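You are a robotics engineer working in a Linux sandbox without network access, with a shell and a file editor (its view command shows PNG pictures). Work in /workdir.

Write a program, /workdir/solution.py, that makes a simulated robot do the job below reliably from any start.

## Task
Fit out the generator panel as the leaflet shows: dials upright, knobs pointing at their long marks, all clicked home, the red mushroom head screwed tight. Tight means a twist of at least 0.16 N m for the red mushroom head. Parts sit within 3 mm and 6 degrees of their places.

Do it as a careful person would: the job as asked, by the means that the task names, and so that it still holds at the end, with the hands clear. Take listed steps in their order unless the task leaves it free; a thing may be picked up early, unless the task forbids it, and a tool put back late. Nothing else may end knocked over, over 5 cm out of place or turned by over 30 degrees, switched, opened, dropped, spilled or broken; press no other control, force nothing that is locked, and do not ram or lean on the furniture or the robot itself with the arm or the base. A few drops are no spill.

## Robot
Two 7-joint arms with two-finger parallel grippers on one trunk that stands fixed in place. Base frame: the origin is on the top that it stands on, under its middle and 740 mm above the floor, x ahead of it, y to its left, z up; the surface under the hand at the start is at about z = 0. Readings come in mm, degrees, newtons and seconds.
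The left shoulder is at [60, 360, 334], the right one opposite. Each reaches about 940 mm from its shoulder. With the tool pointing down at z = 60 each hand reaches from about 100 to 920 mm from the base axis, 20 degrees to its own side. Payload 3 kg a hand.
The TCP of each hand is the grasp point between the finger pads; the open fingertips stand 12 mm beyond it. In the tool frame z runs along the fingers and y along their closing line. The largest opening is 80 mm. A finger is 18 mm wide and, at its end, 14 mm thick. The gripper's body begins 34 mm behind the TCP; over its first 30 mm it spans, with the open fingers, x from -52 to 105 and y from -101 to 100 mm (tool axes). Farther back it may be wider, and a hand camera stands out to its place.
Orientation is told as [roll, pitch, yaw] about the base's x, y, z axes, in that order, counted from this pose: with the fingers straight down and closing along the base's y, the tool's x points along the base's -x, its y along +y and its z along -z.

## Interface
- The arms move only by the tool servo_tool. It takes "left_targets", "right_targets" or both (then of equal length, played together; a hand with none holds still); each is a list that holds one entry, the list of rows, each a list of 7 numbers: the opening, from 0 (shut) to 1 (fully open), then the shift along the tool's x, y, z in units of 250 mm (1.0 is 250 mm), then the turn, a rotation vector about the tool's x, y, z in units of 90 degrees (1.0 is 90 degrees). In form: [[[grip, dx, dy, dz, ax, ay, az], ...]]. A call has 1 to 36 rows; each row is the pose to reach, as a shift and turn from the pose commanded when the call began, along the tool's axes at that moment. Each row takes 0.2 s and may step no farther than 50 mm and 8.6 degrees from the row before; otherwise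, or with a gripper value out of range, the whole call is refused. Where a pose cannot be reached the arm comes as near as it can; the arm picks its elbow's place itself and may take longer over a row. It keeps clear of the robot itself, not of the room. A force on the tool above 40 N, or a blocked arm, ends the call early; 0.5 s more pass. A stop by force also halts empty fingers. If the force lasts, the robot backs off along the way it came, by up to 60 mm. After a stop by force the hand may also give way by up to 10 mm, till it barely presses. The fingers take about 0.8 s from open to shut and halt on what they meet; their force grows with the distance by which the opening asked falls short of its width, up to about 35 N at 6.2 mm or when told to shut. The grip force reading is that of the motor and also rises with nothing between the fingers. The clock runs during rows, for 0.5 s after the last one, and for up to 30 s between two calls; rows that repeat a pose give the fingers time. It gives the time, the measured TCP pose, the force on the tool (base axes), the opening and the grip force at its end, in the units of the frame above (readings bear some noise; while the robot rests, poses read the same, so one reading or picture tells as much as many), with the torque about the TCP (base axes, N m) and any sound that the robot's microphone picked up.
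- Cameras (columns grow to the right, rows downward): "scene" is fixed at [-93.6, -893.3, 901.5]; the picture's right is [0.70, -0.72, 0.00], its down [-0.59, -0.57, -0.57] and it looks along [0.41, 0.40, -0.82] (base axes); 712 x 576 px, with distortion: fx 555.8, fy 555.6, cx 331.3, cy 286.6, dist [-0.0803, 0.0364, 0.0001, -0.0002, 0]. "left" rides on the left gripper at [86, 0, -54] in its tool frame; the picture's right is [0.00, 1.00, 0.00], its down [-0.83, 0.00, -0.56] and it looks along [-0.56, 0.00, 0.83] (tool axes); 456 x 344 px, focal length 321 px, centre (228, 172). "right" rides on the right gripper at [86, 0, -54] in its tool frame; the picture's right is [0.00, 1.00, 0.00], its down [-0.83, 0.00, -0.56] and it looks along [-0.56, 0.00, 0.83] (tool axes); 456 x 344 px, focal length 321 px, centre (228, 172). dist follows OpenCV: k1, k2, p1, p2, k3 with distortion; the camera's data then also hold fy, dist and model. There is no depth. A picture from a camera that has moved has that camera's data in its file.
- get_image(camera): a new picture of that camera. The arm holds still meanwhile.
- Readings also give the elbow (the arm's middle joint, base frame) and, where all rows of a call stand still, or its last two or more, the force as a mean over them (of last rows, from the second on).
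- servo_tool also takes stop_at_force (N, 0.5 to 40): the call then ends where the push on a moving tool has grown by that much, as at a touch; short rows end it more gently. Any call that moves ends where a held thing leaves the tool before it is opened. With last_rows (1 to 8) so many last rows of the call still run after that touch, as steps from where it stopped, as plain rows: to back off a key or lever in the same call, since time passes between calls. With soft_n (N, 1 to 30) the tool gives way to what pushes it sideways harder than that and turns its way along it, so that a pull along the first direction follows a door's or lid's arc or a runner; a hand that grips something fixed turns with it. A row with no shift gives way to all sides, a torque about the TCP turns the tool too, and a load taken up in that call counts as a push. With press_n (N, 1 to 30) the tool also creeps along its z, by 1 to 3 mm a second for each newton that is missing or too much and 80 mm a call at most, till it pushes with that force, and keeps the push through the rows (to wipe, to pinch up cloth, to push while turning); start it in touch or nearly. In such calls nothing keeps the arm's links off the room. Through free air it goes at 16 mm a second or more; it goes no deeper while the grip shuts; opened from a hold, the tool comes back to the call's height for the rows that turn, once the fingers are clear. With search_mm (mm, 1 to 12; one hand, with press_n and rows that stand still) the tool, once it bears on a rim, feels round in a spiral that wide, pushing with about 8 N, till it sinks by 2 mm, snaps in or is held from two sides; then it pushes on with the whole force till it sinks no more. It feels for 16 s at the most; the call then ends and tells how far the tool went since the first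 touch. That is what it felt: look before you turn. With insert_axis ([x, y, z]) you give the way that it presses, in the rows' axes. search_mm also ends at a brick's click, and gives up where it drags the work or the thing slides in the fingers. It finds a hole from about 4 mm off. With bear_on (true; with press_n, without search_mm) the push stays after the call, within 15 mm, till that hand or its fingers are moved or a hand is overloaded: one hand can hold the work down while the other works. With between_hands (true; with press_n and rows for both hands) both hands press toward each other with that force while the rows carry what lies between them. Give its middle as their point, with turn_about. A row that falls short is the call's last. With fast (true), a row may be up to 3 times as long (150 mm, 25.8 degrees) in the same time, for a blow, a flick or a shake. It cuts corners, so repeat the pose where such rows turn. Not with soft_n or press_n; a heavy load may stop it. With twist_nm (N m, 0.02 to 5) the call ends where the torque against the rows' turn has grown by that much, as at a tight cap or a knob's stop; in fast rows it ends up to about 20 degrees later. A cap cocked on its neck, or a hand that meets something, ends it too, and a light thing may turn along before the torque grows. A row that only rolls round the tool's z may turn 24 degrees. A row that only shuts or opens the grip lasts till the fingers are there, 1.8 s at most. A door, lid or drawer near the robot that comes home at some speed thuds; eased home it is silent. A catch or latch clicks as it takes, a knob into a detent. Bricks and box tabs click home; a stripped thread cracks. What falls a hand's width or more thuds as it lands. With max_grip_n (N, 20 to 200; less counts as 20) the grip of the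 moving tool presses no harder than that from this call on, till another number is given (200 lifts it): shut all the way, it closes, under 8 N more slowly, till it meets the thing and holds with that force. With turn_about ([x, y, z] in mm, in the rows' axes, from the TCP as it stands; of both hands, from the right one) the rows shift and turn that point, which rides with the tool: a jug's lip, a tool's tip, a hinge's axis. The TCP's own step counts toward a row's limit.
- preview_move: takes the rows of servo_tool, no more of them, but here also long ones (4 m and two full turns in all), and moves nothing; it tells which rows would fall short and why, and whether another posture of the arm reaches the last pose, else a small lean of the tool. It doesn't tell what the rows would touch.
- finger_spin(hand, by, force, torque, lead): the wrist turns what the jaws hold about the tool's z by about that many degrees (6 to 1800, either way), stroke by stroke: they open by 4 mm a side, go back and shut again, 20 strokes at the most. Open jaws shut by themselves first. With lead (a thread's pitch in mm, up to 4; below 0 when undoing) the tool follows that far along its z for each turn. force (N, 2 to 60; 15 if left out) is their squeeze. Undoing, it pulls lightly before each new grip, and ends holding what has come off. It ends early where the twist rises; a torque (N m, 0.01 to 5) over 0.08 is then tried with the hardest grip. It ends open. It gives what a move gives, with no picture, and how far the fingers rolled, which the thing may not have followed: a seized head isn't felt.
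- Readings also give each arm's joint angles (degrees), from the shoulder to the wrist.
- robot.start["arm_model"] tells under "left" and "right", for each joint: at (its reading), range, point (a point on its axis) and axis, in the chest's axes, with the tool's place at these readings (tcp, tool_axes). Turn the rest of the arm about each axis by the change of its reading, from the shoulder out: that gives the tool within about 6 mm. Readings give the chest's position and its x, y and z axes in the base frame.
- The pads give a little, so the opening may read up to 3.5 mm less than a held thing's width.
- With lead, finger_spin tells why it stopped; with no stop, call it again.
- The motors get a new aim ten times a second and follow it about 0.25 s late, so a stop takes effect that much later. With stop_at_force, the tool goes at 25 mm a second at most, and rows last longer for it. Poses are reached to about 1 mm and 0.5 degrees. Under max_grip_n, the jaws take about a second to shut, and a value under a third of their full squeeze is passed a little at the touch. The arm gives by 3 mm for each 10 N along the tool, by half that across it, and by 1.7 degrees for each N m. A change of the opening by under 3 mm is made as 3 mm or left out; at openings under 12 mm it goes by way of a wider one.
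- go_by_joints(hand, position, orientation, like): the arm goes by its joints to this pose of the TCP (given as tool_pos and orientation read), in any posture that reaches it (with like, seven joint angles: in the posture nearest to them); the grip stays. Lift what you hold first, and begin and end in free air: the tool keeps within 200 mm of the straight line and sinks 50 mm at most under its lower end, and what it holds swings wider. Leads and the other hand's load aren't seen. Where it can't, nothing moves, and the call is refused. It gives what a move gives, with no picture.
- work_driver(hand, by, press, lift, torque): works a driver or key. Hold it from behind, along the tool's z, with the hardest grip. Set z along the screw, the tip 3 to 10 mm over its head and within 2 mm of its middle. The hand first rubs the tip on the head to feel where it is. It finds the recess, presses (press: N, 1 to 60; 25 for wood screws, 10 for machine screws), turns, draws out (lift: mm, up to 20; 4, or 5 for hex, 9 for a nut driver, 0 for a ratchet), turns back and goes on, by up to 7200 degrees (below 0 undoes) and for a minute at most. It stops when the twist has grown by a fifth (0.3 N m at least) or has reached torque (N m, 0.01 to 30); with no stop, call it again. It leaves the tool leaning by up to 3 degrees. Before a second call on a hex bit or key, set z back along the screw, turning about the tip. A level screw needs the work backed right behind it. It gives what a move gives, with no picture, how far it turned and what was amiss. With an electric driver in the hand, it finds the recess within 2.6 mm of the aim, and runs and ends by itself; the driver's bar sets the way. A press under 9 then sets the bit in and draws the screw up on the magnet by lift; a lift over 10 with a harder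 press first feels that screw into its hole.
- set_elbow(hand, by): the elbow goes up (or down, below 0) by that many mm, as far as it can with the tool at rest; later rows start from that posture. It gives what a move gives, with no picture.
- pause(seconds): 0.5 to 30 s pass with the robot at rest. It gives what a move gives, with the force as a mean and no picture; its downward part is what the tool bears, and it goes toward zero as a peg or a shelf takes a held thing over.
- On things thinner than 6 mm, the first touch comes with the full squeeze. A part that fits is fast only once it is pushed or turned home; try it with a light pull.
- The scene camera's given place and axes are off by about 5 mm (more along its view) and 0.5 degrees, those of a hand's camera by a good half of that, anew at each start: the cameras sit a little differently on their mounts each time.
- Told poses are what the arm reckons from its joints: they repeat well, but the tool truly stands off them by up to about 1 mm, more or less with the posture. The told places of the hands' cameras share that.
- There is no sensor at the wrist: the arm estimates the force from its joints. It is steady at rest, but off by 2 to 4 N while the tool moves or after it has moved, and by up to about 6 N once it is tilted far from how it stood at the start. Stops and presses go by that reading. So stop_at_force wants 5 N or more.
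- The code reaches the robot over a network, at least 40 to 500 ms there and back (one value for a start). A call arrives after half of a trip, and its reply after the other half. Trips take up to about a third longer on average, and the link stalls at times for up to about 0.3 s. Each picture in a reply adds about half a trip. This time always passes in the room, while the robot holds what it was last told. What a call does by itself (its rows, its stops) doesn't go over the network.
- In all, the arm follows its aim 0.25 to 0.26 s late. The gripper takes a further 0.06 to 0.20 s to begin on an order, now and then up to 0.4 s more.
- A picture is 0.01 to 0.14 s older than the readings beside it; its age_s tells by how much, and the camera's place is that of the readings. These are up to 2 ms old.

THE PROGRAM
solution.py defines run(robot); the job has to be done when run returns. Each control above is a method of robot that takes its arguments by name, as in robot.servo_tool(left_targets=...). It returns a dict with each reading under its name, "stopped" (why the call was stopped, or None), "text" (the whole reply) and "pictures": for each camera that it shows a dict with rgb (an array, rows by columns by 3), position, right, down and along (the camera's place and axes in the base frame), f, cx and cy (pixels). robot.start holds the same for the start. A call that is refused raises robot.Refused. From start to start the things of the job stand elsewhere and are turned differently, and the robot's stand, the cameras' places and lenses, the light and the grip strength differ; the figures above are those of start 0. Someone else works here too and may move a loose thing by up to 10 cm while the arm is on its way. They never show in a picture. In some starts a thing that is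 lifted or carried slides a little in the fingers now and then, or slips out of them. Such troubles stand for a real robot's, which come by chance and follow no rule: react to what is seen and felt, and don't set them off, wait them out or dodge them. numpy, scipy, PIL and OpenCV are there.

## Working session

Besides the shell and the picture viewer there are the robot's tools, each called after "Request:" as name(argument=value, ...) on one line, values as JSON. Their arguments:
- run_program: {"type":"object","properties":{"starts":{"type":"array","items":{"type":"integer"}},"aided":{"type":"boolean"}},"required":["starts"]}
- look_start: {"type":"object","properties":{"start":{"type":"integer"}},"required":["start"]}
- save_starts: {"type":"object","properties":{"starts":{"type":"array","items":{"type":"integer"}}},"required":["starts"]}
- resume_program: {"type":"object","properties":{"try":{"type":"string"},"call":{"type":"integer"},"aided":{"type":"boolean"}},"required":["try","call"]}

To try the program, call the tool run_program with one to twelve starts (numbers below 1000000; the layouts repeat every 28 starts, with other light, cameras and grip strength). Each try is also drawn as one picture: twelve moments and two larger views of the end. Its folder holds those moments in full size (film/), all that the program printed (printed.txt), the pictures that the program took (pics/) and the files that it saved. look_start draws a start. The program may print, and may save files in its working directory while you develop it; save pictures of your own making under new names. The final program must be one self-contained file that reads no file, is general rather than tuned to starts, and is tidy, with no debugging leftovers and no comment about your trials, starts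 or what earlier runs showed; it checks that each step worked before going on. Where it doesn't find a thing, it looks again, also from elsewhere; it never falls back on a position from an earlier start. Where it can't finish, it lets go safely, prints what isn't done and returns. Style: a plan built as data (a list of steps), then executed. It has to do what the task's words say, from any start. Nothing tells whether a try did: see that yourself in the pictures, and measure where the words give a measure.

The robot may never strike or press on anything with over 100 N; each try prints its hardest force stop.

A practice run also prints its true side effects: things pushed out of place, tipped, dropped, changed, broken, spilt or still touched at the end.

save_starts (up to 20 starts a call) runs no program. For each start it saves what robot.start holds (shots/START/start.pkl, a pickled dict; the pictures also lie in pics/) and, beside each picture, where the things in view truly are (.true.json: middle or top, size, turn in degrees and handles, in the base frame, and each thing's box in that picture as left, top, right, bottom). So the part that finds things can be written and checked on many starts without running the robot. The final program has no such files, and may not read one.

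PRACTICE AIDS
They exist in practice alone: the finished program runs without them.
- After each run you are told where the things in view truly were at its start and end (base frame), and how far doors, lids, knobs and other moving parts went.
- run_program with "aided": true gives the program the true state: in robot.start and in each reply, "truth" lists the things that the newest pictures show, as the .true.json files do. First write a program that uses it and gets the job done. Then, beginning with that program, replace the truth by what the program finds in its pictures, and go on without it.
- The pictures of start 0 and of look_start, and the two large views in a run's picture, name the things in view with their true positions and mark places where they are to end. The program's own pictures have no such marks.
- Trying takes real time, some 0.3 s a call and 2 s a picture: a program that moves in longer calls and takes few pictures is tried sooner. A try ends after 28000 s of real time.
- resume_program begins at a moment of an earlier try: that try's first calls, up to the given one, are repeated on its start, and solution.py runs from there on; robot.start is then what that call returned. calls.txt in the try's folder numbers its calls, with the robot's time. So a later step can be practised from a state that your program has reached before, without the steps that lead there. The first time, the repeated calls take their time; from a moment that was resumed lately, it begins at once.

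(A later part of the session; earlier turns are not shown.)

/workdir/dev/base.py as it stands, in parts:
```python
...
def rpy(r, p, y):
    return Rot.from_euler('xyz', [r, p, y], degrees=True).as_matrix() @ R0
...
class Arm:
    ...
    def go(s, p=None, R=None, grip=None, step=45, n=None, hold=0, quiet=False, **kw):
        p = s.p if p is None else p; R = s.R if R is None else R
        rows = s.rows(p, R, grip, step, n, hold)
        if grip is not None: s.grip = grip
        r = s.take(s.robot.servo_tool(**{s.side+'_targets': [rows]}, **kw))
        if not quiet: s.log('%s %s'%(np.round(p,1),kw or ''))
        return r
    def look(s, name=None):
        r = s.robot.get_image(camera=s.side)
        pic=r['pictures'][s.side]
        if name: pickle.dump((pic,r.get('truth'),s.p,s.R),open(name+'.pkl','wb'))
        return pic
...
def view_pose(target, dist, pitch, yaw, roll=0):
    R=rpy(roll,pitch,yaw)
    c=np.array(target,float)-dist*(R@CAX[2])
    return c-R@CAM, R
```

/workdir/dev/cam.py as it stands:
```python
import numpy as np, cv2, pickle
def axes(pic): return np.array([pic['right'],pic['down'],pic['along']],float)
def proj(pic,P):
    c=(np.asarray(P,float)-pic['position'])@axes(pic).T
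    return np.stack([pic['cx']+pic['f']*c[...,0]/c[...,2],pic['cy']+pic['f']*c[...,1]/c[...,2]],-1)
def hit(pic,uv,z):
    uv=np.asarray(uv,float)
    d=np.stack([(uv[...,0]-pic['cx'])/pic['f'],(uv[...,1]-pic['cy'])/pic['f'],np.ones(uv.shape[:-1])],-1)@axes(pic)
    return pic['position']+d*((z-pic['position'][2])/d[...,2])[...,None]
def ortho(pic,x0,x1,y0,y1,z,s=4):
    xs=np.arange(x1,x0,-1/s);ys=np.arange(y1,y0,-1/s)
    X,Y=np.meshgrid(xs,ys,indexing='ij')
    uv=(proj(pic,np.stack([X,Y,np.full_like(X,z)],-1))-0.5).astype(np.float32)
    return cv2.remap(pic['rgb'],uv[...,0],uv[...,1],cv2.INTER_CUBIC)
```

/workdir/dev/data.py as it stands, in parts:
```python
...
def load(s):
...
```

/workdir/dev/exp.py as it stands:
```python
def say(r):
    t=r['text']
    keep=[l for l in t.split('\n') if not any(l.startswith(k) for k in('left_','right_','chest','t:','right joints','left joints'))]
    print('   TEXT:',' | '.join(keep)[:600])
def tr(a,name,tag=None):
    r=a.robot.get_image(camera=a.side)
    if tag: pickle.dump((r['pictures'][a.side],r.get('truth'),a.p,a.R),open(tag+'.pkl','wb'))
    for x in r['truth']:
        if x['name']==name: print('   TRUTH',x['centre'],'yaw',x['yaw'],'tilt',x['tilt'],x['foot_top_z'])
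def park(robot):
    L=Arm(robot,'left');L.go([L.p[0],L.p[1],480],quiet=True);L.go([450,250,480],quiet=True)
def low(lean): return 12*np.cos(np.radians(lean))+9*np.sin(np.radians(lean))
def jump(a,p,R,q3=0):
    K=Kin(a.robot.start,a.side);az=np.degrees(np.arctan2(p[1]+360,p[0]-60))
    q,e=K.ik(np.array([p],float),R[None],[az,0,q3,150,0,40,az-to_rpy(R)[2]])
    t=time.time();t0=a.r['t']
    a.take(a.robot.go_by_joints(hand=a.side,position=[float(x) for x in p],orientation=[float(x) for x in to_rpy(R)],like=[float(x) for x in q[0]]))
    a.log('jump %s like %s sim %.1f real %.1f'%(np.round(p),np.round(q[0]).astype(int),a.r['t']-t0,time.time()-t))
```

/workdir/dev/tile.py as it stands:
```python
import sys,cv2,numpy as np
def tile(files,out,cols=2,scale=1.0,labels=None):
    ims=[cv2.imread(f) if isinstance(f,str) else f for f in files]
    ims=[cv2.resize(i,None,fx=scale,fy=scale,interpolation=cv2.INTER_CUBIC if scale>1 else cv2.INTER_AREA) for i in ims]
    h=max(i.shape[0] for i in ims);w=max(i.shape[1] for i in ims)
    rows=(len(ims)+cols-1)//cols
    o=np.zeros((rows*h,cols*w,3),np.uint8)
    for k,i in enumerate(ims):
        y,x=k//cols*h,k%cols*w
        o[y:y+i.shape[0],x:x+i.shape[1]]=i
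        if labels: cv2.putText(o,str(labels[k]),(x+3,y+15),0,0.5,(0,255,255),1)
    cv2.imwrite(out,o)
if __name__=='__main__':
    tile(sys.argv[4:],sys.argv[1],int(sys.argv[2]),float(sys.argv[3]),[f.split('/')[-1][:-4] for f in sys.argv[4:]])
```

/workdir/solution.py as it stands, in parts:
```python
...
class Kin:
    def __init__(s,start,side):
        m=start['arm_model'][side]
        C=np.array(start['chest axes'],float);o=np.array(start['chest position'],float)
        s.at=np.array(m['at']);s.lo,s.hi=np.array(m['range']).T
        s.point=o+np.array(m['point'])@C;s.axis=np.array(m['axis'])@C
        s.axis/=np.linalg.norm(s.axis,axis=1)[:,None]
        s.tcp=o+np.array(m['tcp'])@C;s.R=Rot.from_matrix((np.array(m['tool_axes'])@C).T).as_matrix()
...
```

View /workdir/view/a.png

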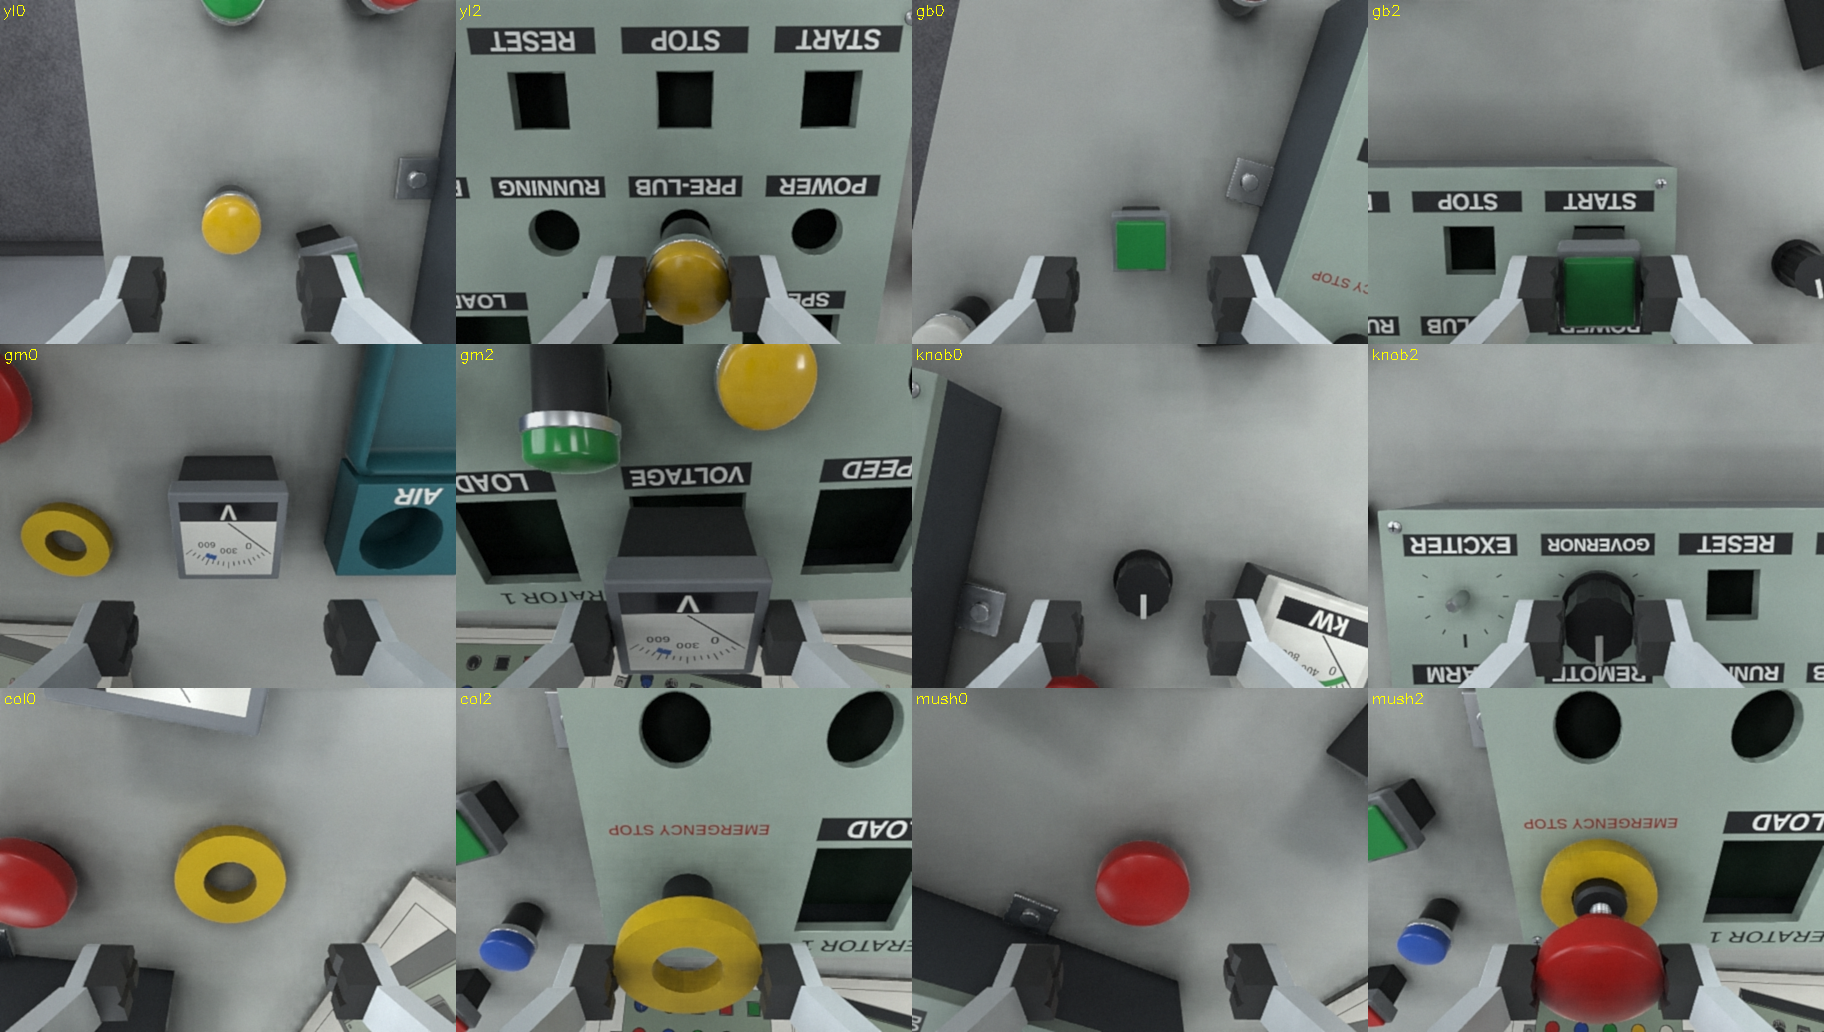

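```bash
cd /workdir/dev; python - <<'EOF'
import pickle,numpy as np,cv2
from tile import tile
from cam import proj
from kin import rpy
ims=[]
for k in range(3):
    pic=pickle.load(open(f'../runs/007_start1/hand{k}.pkl','rb'))[0];P=pickle.load(open(f'../runs/007_start1/hand{k}p.pkl','rb'))
    print(P if k==0 else '')
    p,R=P[0],P[1]
    im=cv2.resize(pic['rgb'][...,::-1],None,fx=2,fy=2,interpolation=cv2.INTER_CUBIC)
    ax=np.argmin(abs(R.T@np.array(pic['along']))[:2])
    for a in range(-120,121,20):
        for z in(12,0,-10,-20,-34,-60,-100,-140,-180,-207,-260):
            L=np.zeros(3);L[ax]=a;L[2]=z
            u=proj(pic,p+R@L)*2;cv2.circle(im,tuple(u.astype(int)),2,(0,0,255) if a else(255,0,0),-1)
    ims.append(im)
tile(ims[:2],'../view/a.png',2,1.0)
EOF
```

```text
(array([ 380.3, -450.1,  299.8]), array([[-9.99996954e-01, -1.74532837e-03, -1.74532571e-03],
       [-1.74532571e-03,  9.99998477e-01, -3.04617110e-06],
       [ 1.74532837e-03, -2.11758237e-22, -9.99998477e-01]]))
```

View /workdir/view/a.png

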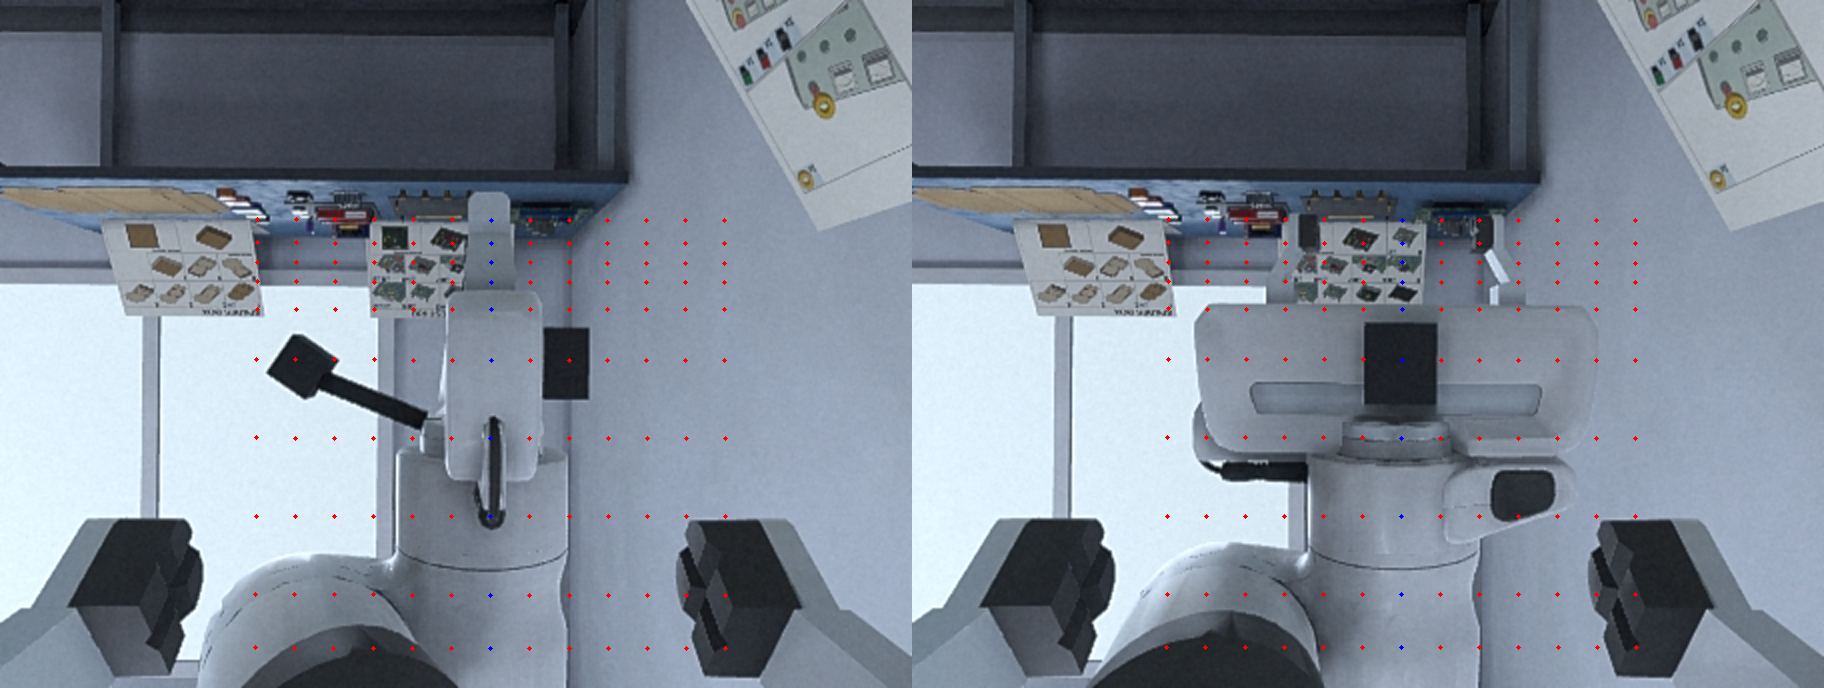

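```bash
mkdir -p /workdir/src; cd /workdir
cat > src/10_head.py <<'EOF'
"""Fits out the generator panel as its leaflet shows.

Lengths are in mm and angles in degrees, in the robot's base frame unless said otherwise.
"""
from dataclasses import dataclass, field

import cv2
import numpy as np
from scipy.optimize import least_squares
from scipy.spatial.transform import Rotation

UP = np.array([0.0, 0.0, 1.0])


# ---------------------------------------------------------------- poses

def turn(axis, degrees):
    return Rotation.from_euler(axis, degrees, degrees=True).as_matrix()


def angle_of(rotation):
    return np.degrees(Rotation.from_matrix(rotation).magnitude())


def wrapped(degrees, period=360):
    return (degrees + period / 2) % period - period / 2


@dataclass(frozen=True)
class Pose:
    p: np.ndarray
    R: np.ndarray

    @staticmethod
    def upright(x, y, z=0.0, yaw=0.0):
        return Pose(np.array([x, y, z], float), turn('z', yaw))

    def __mul__(self, other):
        return Pose(self.p + self.R @ other.p, self.R @ other.R)

    def __call__(self, points):
        return self.p + np.asarray(points) @ self.R.T

    def inverse(self):
        return Pose(-self.R.T @ self.p, self.R.T)

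    def shifted(self, shift):
        return Pose(self.p + shift, self.R)

    def at_height(self, z):
        return Pose(np.array([self.p[0], self.p[1], z]), self.R)

    def nudged(self, change, about=None):
        """The pose after a shift, change[:3], and a turn about a point, change[3:]."""
        about = self.p if about is None else about
        rotation = Rotation.from_rotvec(change[3:], degrees=True).as_matrix()
        return Pose(about + change[:3] + rotation @ (self.p - about), rotation @ self.R)

    @property
    def yaw(self):
        return np.degrees(np.arctan2(self.R[1, 0], self.R[0, 0]))

    @property
    def tilt(self):
        return np.degrees(np.arccos(np.clip(self.R[2, 2], -1, 1)))

EOF
cat > src/20_shapes.py <<'EOF'

# ---------------------------------------------------------------- what the things look like

# Colours relative to that of the table top. A shape is a list of convex pieces from the foot up:
# (colour, lower outline, upper outline). Its x axis points to the panel's far edge once it is mounted.
COLOURS = {
    'table': (1.0, 1.0, 1.0), 'panel': (0.80, 0.92, 0.82), 'body': (0.17, 0.17, 0.17),
    'label': (0.28, 0.28, 0.28), 'hole': (0.06, 0.07, 0.06), 'chrome': (0.85, 0.85, 0.85),
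    'dial': (1.22, 1.22, 1.17), 'strip': (0.33, 0.33, 0.33), 'pointer': (1.15, 1.15, 1.15),
    'black': (0.27, 0.27, 0.27), 'grey': (0.62, 0.64, 0.68), 'white': (1.2, 1.2, 1.18),
    'yellow': (1.15, 0.92, 0.22), 'green': (0.2, 0.8, 0.35), 'blue': (0.25, 0.42, 1.0),
    'red': (1.05, 0.24, 0.22), 'navy': (0.2, 0.3, 0.65), 'paper': (1.15, 1.15, 1.12),
}
CODE = {name: code for code, name in enumerate(COLOURS)}
PALETTE = np.array(list(COLOURS.values()), np.float32)
HIDDEN = 255


def circle(width, z, x=0.0, y=0.0):
    a = np.linspace(0, 2 * np.pi, 32, endpoint=False)
    return np.c_[x + width / 2 * np.cos(a), y + width / 2 * np.sin(a), np.full(len(a), z)]


def oblong(length, width, z, x=0.0, y=0.0):
    return np.array([x, y, z]) + np.array([[1, 1, 0], [-1, 1, 0], [-1, -1, 0], [1, -1, 0]]) * [length / 2, width / 2, 0]


def square(width, z):
    return oblong(width, width, z)


def stack(outline, colour, *levels):
    """The pieces between successive (width, height) levels."""
    return [(colour, outline(*low), outline(*high)) for low, high in zip(levels, levels[1:])]


def decal(colour, outline):
    return [(colour, outline, outline)]


def meter(colour, d=(44, 30, 41, 40, 9, 0)):
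    return (stack(square, 'body', (d[0], 0), (d[0], d[1])) + stack(square, colour, (48, d[1]), (48, d[2]))
            + decal('dial', square(d[3], d[2]+d[5])) + decal('strip', oblong(d[4], d[3], d[2]+d[5], x=-(d[3]-d[4])/2)))


def lamp(colour, d=(21.5, 24, 28, 27, 35, 20, 37.3)):
    return (stack(circle, 'body', (d[0], 0), (d[0], d[1])) + stack(circle, 'chrome', (29, d[1]), (29, d[2]))
            + stack(circle, colour, (d[3], d[2]), (d[3], d[4]), (d[5], d[6])))


def button(colour, d=(21.5, 24, 33, 22, 38, 28)):
    return (stack(square, 'body', (d[0], 0), (d[0], d[1])) + stack(square, 'grey', (d[5], d[1]), (d[5], d[2]))
            + stack(square, colour, (d[3], d[2]), (d[3], d[4])))


def knob(colour, d=(30, 2, 25, 23.5, 19, 11, 2.4)):
    return (stack(circle, colour, (d[0], 0), (d[0], d[1])) + stack(circle, colour, (d[2], d[1]), (d[3], d[4]))
            + decal('pointer', oblong(d[5], d[6], d[4], x=d[3]/2-d[5]/2)))


def collar(colour, d=(48, 9, 22.5)):
    return stack(circle, colour, (d[0], 0), (d[0], d[1])) + decal('grey', circle(d[2], d[1]))


def mushroom(colour, d=(22, 10, 40, 18, 32, 23.5)):
    return stack(circle, 'body', (d[0], 0), (d[0], d[1])) + stack(circle, colour, (d[2], d[1]), (d[2], d[3]), (d[4], d[5]))

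EOF
cat > src/30_vision.py <<'EOF'

# ---------------------------------------------------------------- pictures

class View:
    """A picture and its camera. `mount` is the shift and turn by which the camera sits off its given place."""

    def __init__(self, picture, mount=np.zeros(6), white=160.0):
        self.picture = picture
        self.image = picture['rgb'].astype(np.float32) / np.float32(white)
        self.size = self.image.shape[1::-1]
        self.remount(mount)

    def remount(self, mount):
        given = Rotation.from_matrix([self.picture[k] for k in ('right', 'down', 'along')]).as_matrix()
        self.origin = self.picture['position'] + mount[:3] @ given
        self.axes = Rotation.from_rotvec(mount[3:], degrees=True).as_matrix() @ given

    def project(self, points):
        local = (points - self.origin) @ self.axes.T
        flat = local[..., :2] / np.maximum(local[..., 2:], 1.0)
        k1, k2 = self.picture.get('dist', (0, 0))[:2]
        r2 = np.minimum((flat ** 2).sum(-1, keepdims=True), 2.0)
        return flat * (1 + k1 * r2 + k2 * r2 ** 2) * self.picture['f'] + self.centre

    def cast(self, pixels, z):
        """Where the rays through these pixels meet the level z."""
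        flat = (np.asarray(pixels) - self.centre) / self.picture['f']
        rays = flat @ self.axes[:2] + self.axes[2]
        return self.origin + rays * (z - self.origin[2]) / rays[..., 2:]

    @property
    def centre(self):
        return np.array([self.picture['cx'], self.picture['cy']]) - 0.5

    def inside(self, pixels, margin=0):
        return ((pixels >= margin) & (pixels <= np.subtract(self.size, 1 + margin))).all(-1)

    def sample(self, pixels):
        """Colours at a two-dimensional array of pixel places."""
        pixels = pixels.astype(np.float32)
        return cv2.remap(self.image, pixels[..., 0], pixels[..., 1], cv2.INTER_CUBIC, borderMode=cv2.BORDER_REPLICATE)


def faces(view, shape, pose):
    """The outlines that a shape shows, the farthest first: (colour code, corners in the shape's axes)."""
    eye = pose.inverse()(view.origin)[2]
    shown = []
    below = [piece for piece in shape if piece[1][0, 2] <= eye]
    above = [piece for piece in shape if piece[1][0, 2] > eye and piece[1] is not piece[2]]
    for colour, low, high in above[::-1] + below:
        corners = np.vstack([low, high])
        hull = cv2.convexHull(view.project(pose(corners)).astype(np.float32), returnPoints=False)
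        shown.append((CODE[colour], corners[hull[:, 0]]))
    return shown


def paint(canvas, view, shape, pose, code=None, scale=1, corner=(0, 0)):
    """Draws a shape's colour codes, or one code all over it, on a canvas that begins at the pixel `corner`."""
    for own, corners in faces(view, shape, pose):
        pixels = (view.project(pose(corners)) - corner + 0.5) * scale - 0.5
        cv2.fillConvexPoly(canvas, np.round(pixels * 16).astype(np.int32), own if code is None else code, shift=4)
    return canvas


def cover(view, things, margin=0):
    """The pixels that these (shape, pose) pairs take up."""
    canvas = np.zeros(view.size[::-1], np.uint8)
    for shape, pose in things:
        paint(canvas, view, shape, pose, 1)
    return cv2.dilate(canvas, np.ones((2 * margin + 1,) * 2, np.uint8)) > 0


def find_edges(view, shape, pose, reach, hidden=None):
    """Looks for a shape's edges within `reach` pixels of where the pose puts them.

    Gives the points of the shape that were found, their pixels, the edges' normals and how many were looked for.
    """
    fine = 4
    canvas = paint(np.zeros(np.multiply(view.size[::-1], fine), np.uint8), view, shape, pose, scale=fine)
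    points, normals, codes = [], [], []
    for code, corners in faces(view, shape, pose):
        pixels = view.project(pose(corners))
        steps = np.roll(pixels, -1, 0) - pixels
        lengths = np.linalg.norm(steps, axis=1) + 1e-9
        along = np.r_[0, np.cumsum(lengths)]
        places = np.arange(1.0, along[-1], 2.0)
        side = np.searchsorted(along, places) - 1
        share = ((places - along[side]) / lengths[side])[:, None]
        points.append(corners[side] * (1 - share) + np.roll(corners, -1, 0)[side] * share)
        normals.append((steps / lengths[:, None])[side, ::-1] * [1, -1])
        codes.append(np.full(len(side), code))
    points, normals, codes = np.vstack(points), np.vstack(normals), np.concatenate(codes)
    pixels = view.project(pose(points))
    keep = view.inside(pixels, reach + 2)
    if hidden is not None:
        keep[keep] = ~hidden[tuple(np.round(pixels[keep]).astype(int).T[::-1])]
    points, normals, codes, pixels = points[keep], normals[keep], codes[keep], pixels[keep]
    inner, outer = (canvas[tuple(np.round((pixels + way * normals + 0.5) * fine - 0.5).astype(int).T[::-1])]
                    for way in (-0.6, 0.6))
    keep = (inner == codes) & (outer != codes)
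    points, normals, pixels, inner, outer = points[keep], normals[keep], pixels[keep], inner[keep], outer[keep]
    if not len(points):
        return points, pixels, normals, 0
    offsets = np.arange(-reach - 0.75, reach + 0.76, 0.25)
    profiles = view.sample(pixels[:, None] + normals[:, None] * offsets[:, None])
    slopes = profiles[:, 4:] - profiles[:, :-4]
    beyond = np.where(outer[:, None] == CODE['table'], profiles[:, -1], PALETTE[outer])
    contrast = beyond - PALETTE[inner]
    strength = np.einsum('nsc,nc->ns', slopes, contrast / (np.linalg.norm(contrast, axis=1, keepdims=True) + 1e-6))
    rows, best = np.arange(len(points)), strength[:, 1:-1].argmax(1) + 1
    before, peak, after = (strength[rows, best + k] for k in (-1, 0, 1))
    found = (peak > 0.05) & (peak >= before) & (peak >= after)
    offset = offsets[best + 2] + 0.125 * (before - after) / np.minimum(before - 2 * peak + after, -1e-6)
    return points[found], (pixels + normals * offset[:, None])[found], normals[found], len(points)


def edge_errors(view, pose, edges):
    points, pixels, normals, _ = edges
    return ((view.project(pose(points)) - pixels) * normals).sum(1)


def fit(view, shape, posed, spread, hidden=None, reaches=(3, 2, 1.5, 1.5), guess=None):
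    """Fits a shape to a picture. `posed` makes a pose from numbers that lie about `spread` round zero.

    Gives the numbers and the share of the shape's edges that the picture bears out.
    """
    spread = np.asarray(spread, float)
    numbers = np.zeros(len(spread)) if guess is None else guess
    for reach in reaches:
        edges = find_edges(view, shape, posed(numbers), reach, hidden)
        if len(edges[0]) < 12:
            return numbers, 0.0
        numbers = least_squares(lambda x: np.r_[edge_errors(view, posed(x), edges), x / spread], numbers,
                                loss='soft_l1', f_scale=0.4, x_scale=spread, max_nfev=12).x
    return numbers, (abs(edge_errors(view, posed(numbers), edges)) < 0.9).sum() / edges[3]

EOF
cat > build.sh <<'EOF'
#!/bin/bash
cd /workdir; cat src/*.py > ${1:-solution.py}
EOF
chmod +x build.sh; ./build.sh dev/sol.py
cat > dev/vis.py <<'EOF'
import pickle,numpy as np,cv2
import sol
from sol import *
from tile import tile
np.set_printoptions(precision=2,suppress=True,linewidth=160)
CAL=pickle.load(open('/workdir/dev/cal0.pkl','rb'))
def shape_of(name,d=None):
    c=[w for w in name.split() if w in COLOURS and w!='panel' and w!='pointer'][0]
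    f={'meter':meter,'lamp':lamp,'pushbutton':button,'knob':knob,'collar':collar,'head':mushroom}[name.split()[-1]]
    if f is knob and c=='blue': c='navy'
    return f(c) if d is None else f(c,d)
def tpose(x): return Pose.upright(x['centre'][0],x['centre'][1],x['foot_top_z'][0],x['yaw']+90)
def overlay(view,shape,pose,half=None,k=4,hidden=None,gamma=.7):
    px=view.project(pose(np.vstack([np.vstack(s[1:]) for s in shape])));mid=(px.max(0)+px.min(0))/2
    half=half or int((px.max(0)-px.min(0)).max()/2+10);k=k if k>0 else -k/(2*half)
    M=np.array([[k,0,-(mid[0]-half)*k],[0,k,-(mid[1]-half)*k]],float)
    im=cv2.warpAffine(view.picture['rgb'][...,::-1],M,(int(2*half*k),)*2,flags=cv2.INTER_CUBIC)
    im=(255*(im/255.)**gamma).astype(np.uint8)
    e=find_edges(view,shape,pose,1.5,hidden)
    for u in view.project(pose(e[0]))*k+M[:,2]: cv2.circle(im,tuple(u.round().astype(int)),1,(255,0,255),-1)
    return im
def loadpk(run,n):
    x=pickle.load(open(f'/workdir/runs/{run}/{n}.pkl','rb'));return x[0],{t['name']:t for t in x[1]},x[2:]
EOF
cd dev; cat > t1.py <<'EOF'
from vis import *
L=[('005_start1',1,n+k,nm) for n,nm in(('green','square green pushbutton'),('redlamp','red pilot lamp'),('meter','white panel meter'),('knob','black pointer knob'),('mush','red mushroom head')) for k in'01']+[('014_start25',25,'col0','yellow stop collar'),('014_start25',25,'mush0','red mushroom head')]
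ims=[]
for run,s,n,nm in L:
    pic,T,_=loadpk(run,n);v=View(pic,CAL[s][4:10],white=165.);P=tpose(T[nm]);sh=shape_of(nm)
    f=lambda x:P.nudged(np.r_[x[:2],0,0,0,x[2]])
    x,q=fit(v,sh,f,(5,5,10));print(n,x,round(q,2))
    ims.append(overlay(v,sh,f(x),k=-400))
tile(ims,'../view/a.png',4)
EOF
python t1.py
```

```text
green0 [1.18 0.21 0.2 ] 0.65
green1 [0.42 1.2  2.39] 0.34
redlamp0 [ 1.2   0.74 -1.36] 0.87
redlamp1 [1.04 1.5  8.92] 0.76
meter0 [-0.11  0.4   0.38] 0.88
meter1 [0.26 0.67 0.3 ] 0.73
knob0 [ 0.16 -0.1  -0.5 ] 0.9
knob1 [-0.71 -0.17  0.  ] 0.89
mush0 [ 0.74  0.12 -0.38] 0.92
mush1 [ 0.56  0.46 -0.32] 0.62
col0 [-0.31  1.8  13.49] 0.9
mush0 [0.01 1.86 0.74] 0.81
```

View /workdir/view/a.png

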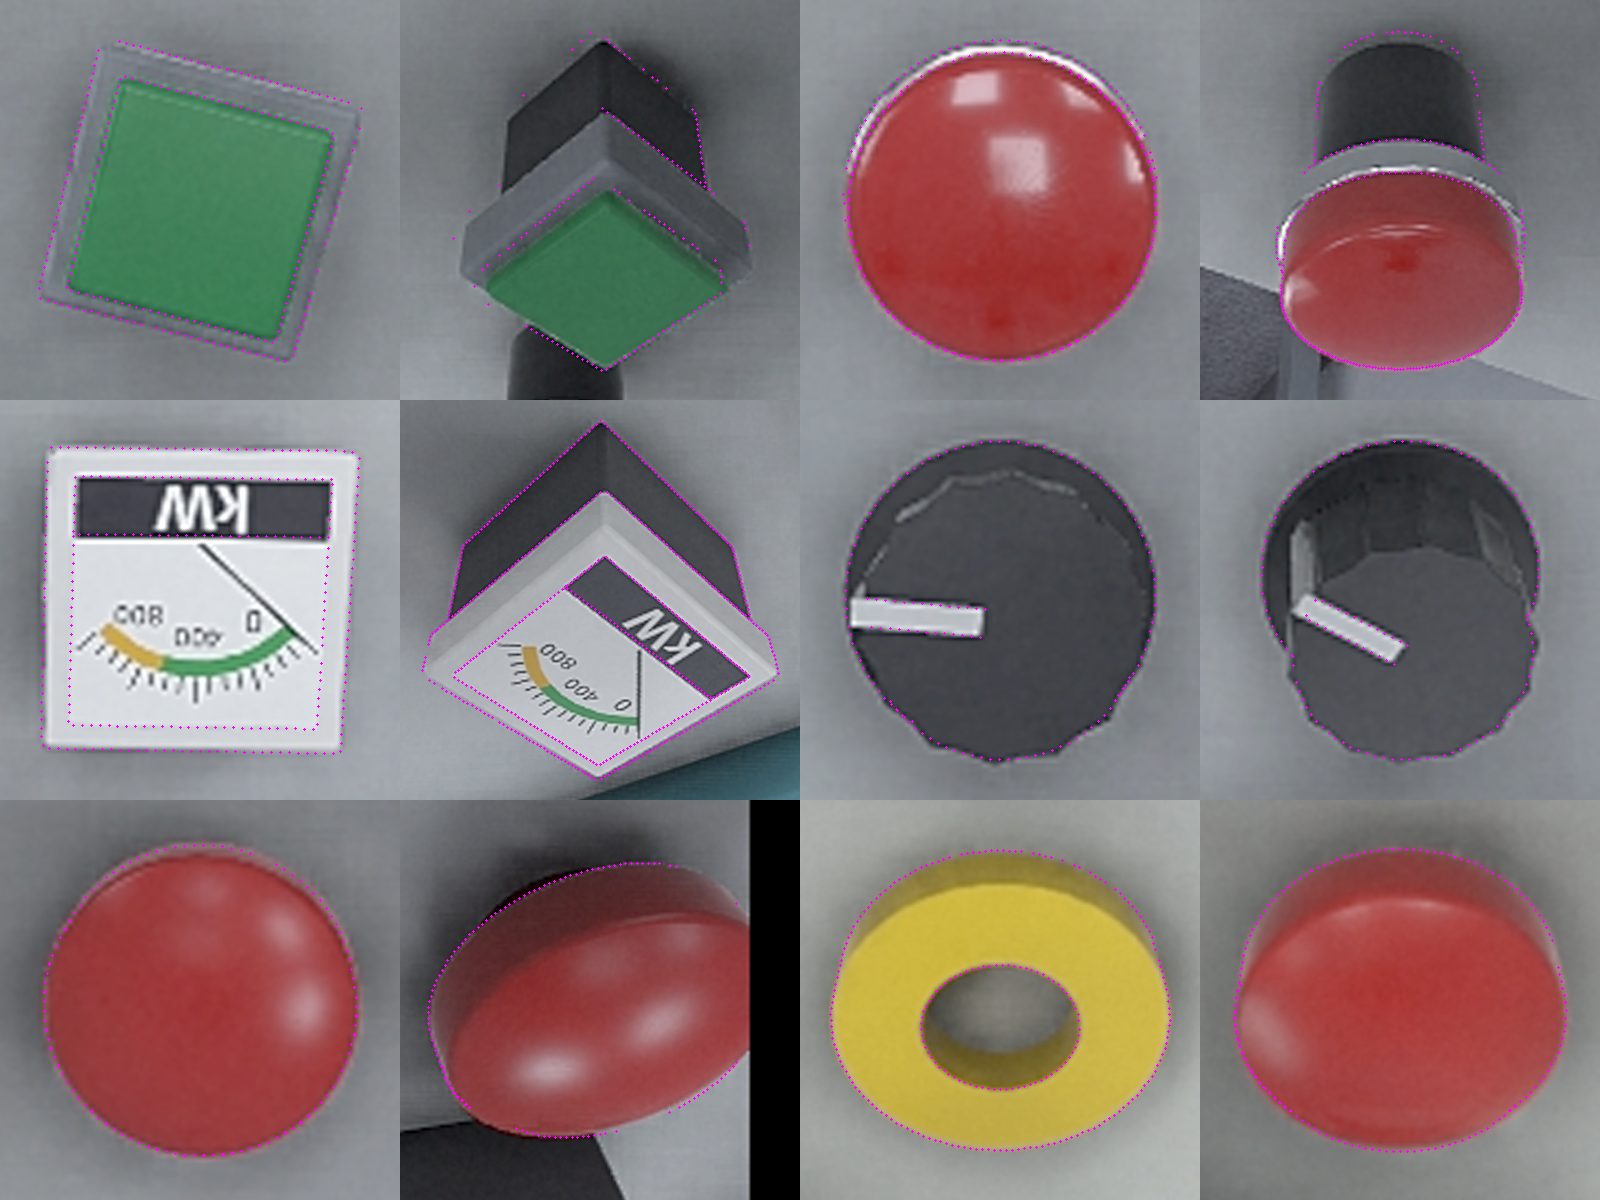

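```bash
cd /workdir; cat dev/base.py dev/kinc.py dev/exp.py > solution.py; cat >> solution.py <<'EOF'
def run(robot):
    park(robot)
    a=Arm(robot,'right')
    jump(a,[350,-350,220],rpy(0,20,0))
    for tag,c in(('lamp',(345,-614,19)),('btn',(371,-563,19)),('meter',(296,-45,21)),('knob',(295,-114,10)),('mush',(366,-134,13)),('col',(451,-124,5)),('stud',(390,-462,62)),('shaft',(268,-466,56))):
        az=np.degrees(np.arctan2(c[1]+360,c[0]-60))
        for k,(d,pitch,dy) in enumerate(((170,28,0),(170,8,25),(185,-12,-20),(230,-28,10))):
            if tag=='shaft': pitch=(34,28,22,15)[k]
            p,R=view_pose(c,d,pitch,az+dy)
            try:
                if k==0: jump(a,[*p[:2],190],R)
                rows=a.rows(p,R)
                if 'every row' not in robot.preview_move(right_targets=[rows])['text']: print('skip',tag,k);continue
                a.go(p,R,hold=1,quiet=True);a.look(tag+str(k))
            except robot.Refused as e: print('refused',tag,k)
        a.go([*a.p[:2],190],quiet=True)
EOF
```

```text
(no output)
```

Request:
run_program(starts=[25], aided=true)

```text
start 25: the program ran to its end; ended at 147 s after 107 calls; force stops 0; side effects: none; picture: runs/018_start25/film.png
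truly, at the start (base frame, mm): yellow stop collar middle [451.0, -124.0, 5.0], turned -102.0 degrees; grey panel meter middle [421.0, -31.0, 21.0], turned -90.0 degrees; white panel meter middle [296.0, -45.0, 21.0], turned -94.0 degrees; white pilot lamp middle [449.0, -644.0, 19.0], turned -120.0 degrees; yellow pilot lamp middle [345.0, -614.0, 19.0], turned -100.0 degrees; green pilot lamp middle [242.0, -613.0, 19.0], turned -124.0 degrees; blue pilot lamp middle [449.0, -565.0, 19.0], turned -54.0 degrees; red pilot lamp middle [237.0, -548.0, 19.0], turned -75.0 degrees; square green pushbutton middle [371.0, -563.0, 19.0], turned -74.0 degrees; square red pushbutton middle [517.0, -627.0, 19.0], turned -81.0 degrees; square black pushbutton middle [134.0, -549.0, 19.0], turned -115.0 degrees; black pointer knob middle [295.0, -114.0, 10.0], turned -75.0 degrees; red mushroom head middle [366.0, -134.0, 13.0], turned -76.0 degrees; leaflet middle [610.0, -327.0, 133.0], turned -95.0 degrees; teal caddy middle [333.0, 125.0, 14.0], turned -90.0 degrees
truly, at the end (base frame, mm): yellow stop collar middle [451.0, -124.0, 5.0], turned -102.0 degrees; grey panel meter middle [421.0, -31.0, 21.0], turned -90.0 degrees; white panel meter middle [296.0, -45.0, 21.0], turned -94.0 degrees; white pilot lamp middle [449.0, -644.0, 19.0], turned -120.0 degrees; yellow pilot lamp middle [345.0, -614.0, 19.0], turned -100.0 degrees; green pilot lamp middle [242.0, -613.0, 19.0], turned -124.0 degrees; blue pilot lamp middle [449.0, -565.0, 19.0], turned -54.0 degrees; red pilot lamp middle [237.0, -548.0, 19.0], turned -75.0 degrees; square green pushbutton middle [371.0, -563.0, 19.0], turned -74.0 degrees; square red pushbutton middle [517.0, -627.0, 19.0], turned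 -81.0 degrees; square black pushbutton middle [134.0, -549.0, 19.0], turned -115.0 degrees; black pointer knob middle [295.0, -114.0, 10.0], turned -75.0 degrees; red mushroom head middle [366.0, -134.0, 13.0], turned -76.0 degrees; leaflet middle [610.0, -327.0, 133.0], turned -95.0 degrees; swab tube middle [433.0, 280.0, 40.0], turned -90.0 degrees; small spray bottle middle [366.0, 280.0, 50.0], turned -90.0 degrees
jump [ 350 -350  220] like [  2 -24   0 159   1  65   1] sim 5.8 real 1.9 -> [ 350.1 -349.7  219.8] [-0.2 20.2  0. ] q [  1 -24   0 158   1  65   1] F [-2.3  0.3 -0.2] w 80.1  
jump [ 369. -635.  190.] like [-42   5   0 132   0  71   0] sim 2.5 real 3.2 -> [ 368.5 -635.5  190. ] [ -0.1  28.2 -41.6] q [-34   6  -8 132   1  71  -1] F [-1.8 -0.6 -0.5] w 80.1  
jump [ 398. -581.  190.] like [-33   4   0 134   0  70   0] sim 4.1 real 3.7 -> [ 398.2 -580.2  189.9] [ -0.1  27.8 -33. ] q [-22   4 -12 134   1  70  -1] F [-0.4 -0.5  0.8] w 80.1  
skip btn 3
jump [315. -19. 190.] like [ 53   7   0 129   0  71   0] sim 3.3 real 3.5 -> [314.9 -19.4 190. ] [ 0.1 28.1 53.3] q [ 53   7   1 129   0  71   0] F [-1.8 -1.7  0.3] w 80.1  
jump [317. -91. 190.] like [ 46  -1   0 140   0  69   0] sim 4.4 real 4.0 -> [316.9 -91.1 190.2] [ 0.2 28.  46.5] q [ 54  -1  -8 140   0  69   0] F [-2.3 -1.7  0.8] w 80.1  
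skip knob 3
jump [ 392. -115.  190.] like [ 36   5   0 132   0  71   0] sim 2.9 real 2.3 -> [ 391.8 -114.4  190. ] [ 0.  28.2 36.5] q [ 40   6  -3 132   0  71   0] F [-0.8  0.7  0.3] w 80.1  
skip mush 3
jump [ 478. -107.  190.] like [ 31  17   0 116   0  75   0] sim 2.8 real 2.4 -> [ 478.7 -107.5  190.6] [ 0.  28.2 31.1] q [ 31  17   0 116   0  76   0] F [ 0.6 -0.2  1.4] w 80.1  
jump [ 421. -471.  190.] like [-17   0   0 139   0  69   0] sim 3.9 real 3.9 -> [ 420.6 -471.9  190.7] [  0.   27.9 -17.3] q [  2   0 -19 139   0  69   0] F [-2.5  0.5  0.1] w 80.1  
skip stud 3
jump [ 304. -484.  190.] like [-27 -12   0 154   0  72   0] sim 2.9 real 3.2 -> [ 303.5 -484.7  189.8] [  0.1  33.9 -27.2] q [-28 -12   0 154   0  72   0] F [-0.7  1.4  1.6] w 80.1
```

```bash
cd /workdir/dev; grep -v ^jump ../runs/018_start25/printed.txt; python - <<'EOF'
from vis import *
import os
ims=[]
for tag,c,h in(('lamp',(345,-614,19),34),('btn',(371,-563,19),34),('mush',(366,-134,13),34),('knob',(295,-114,10),28),('stud',(390,-462,62),28),('shaft',(268,-466,56),22)):
    for k in(1,2,3):
        if not os.path.exists(f'../runs/018_start25/{tag}{k}.pkl'): ims.append(np.zeros((9,9,3),np.uint8));continue
        pic,T,_=loadpk('018_start25',tag+str(k));v=View(pic,CAL[25][4:10])
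        mid=v.project(np.array(c,float));half=h*321/np.linalg.norm(v.origin-c);s=150/half
        im=cv2.warpAffine(pic['rgb'][...,::-1],np.array([[s,0,-(mid[0]-half)*s],[0,s,-(mid[1]-half)*s]]),(300,300),flags=cv2.INTER_CUBIC)
        ims.append((255*(im/255.)**.65).astype(np.uint8))
tile(ims,'../view/a.png',6)
EOF
```

```text
skip btn 3
skip knob 3
skip mush 3
skip stud 3
```

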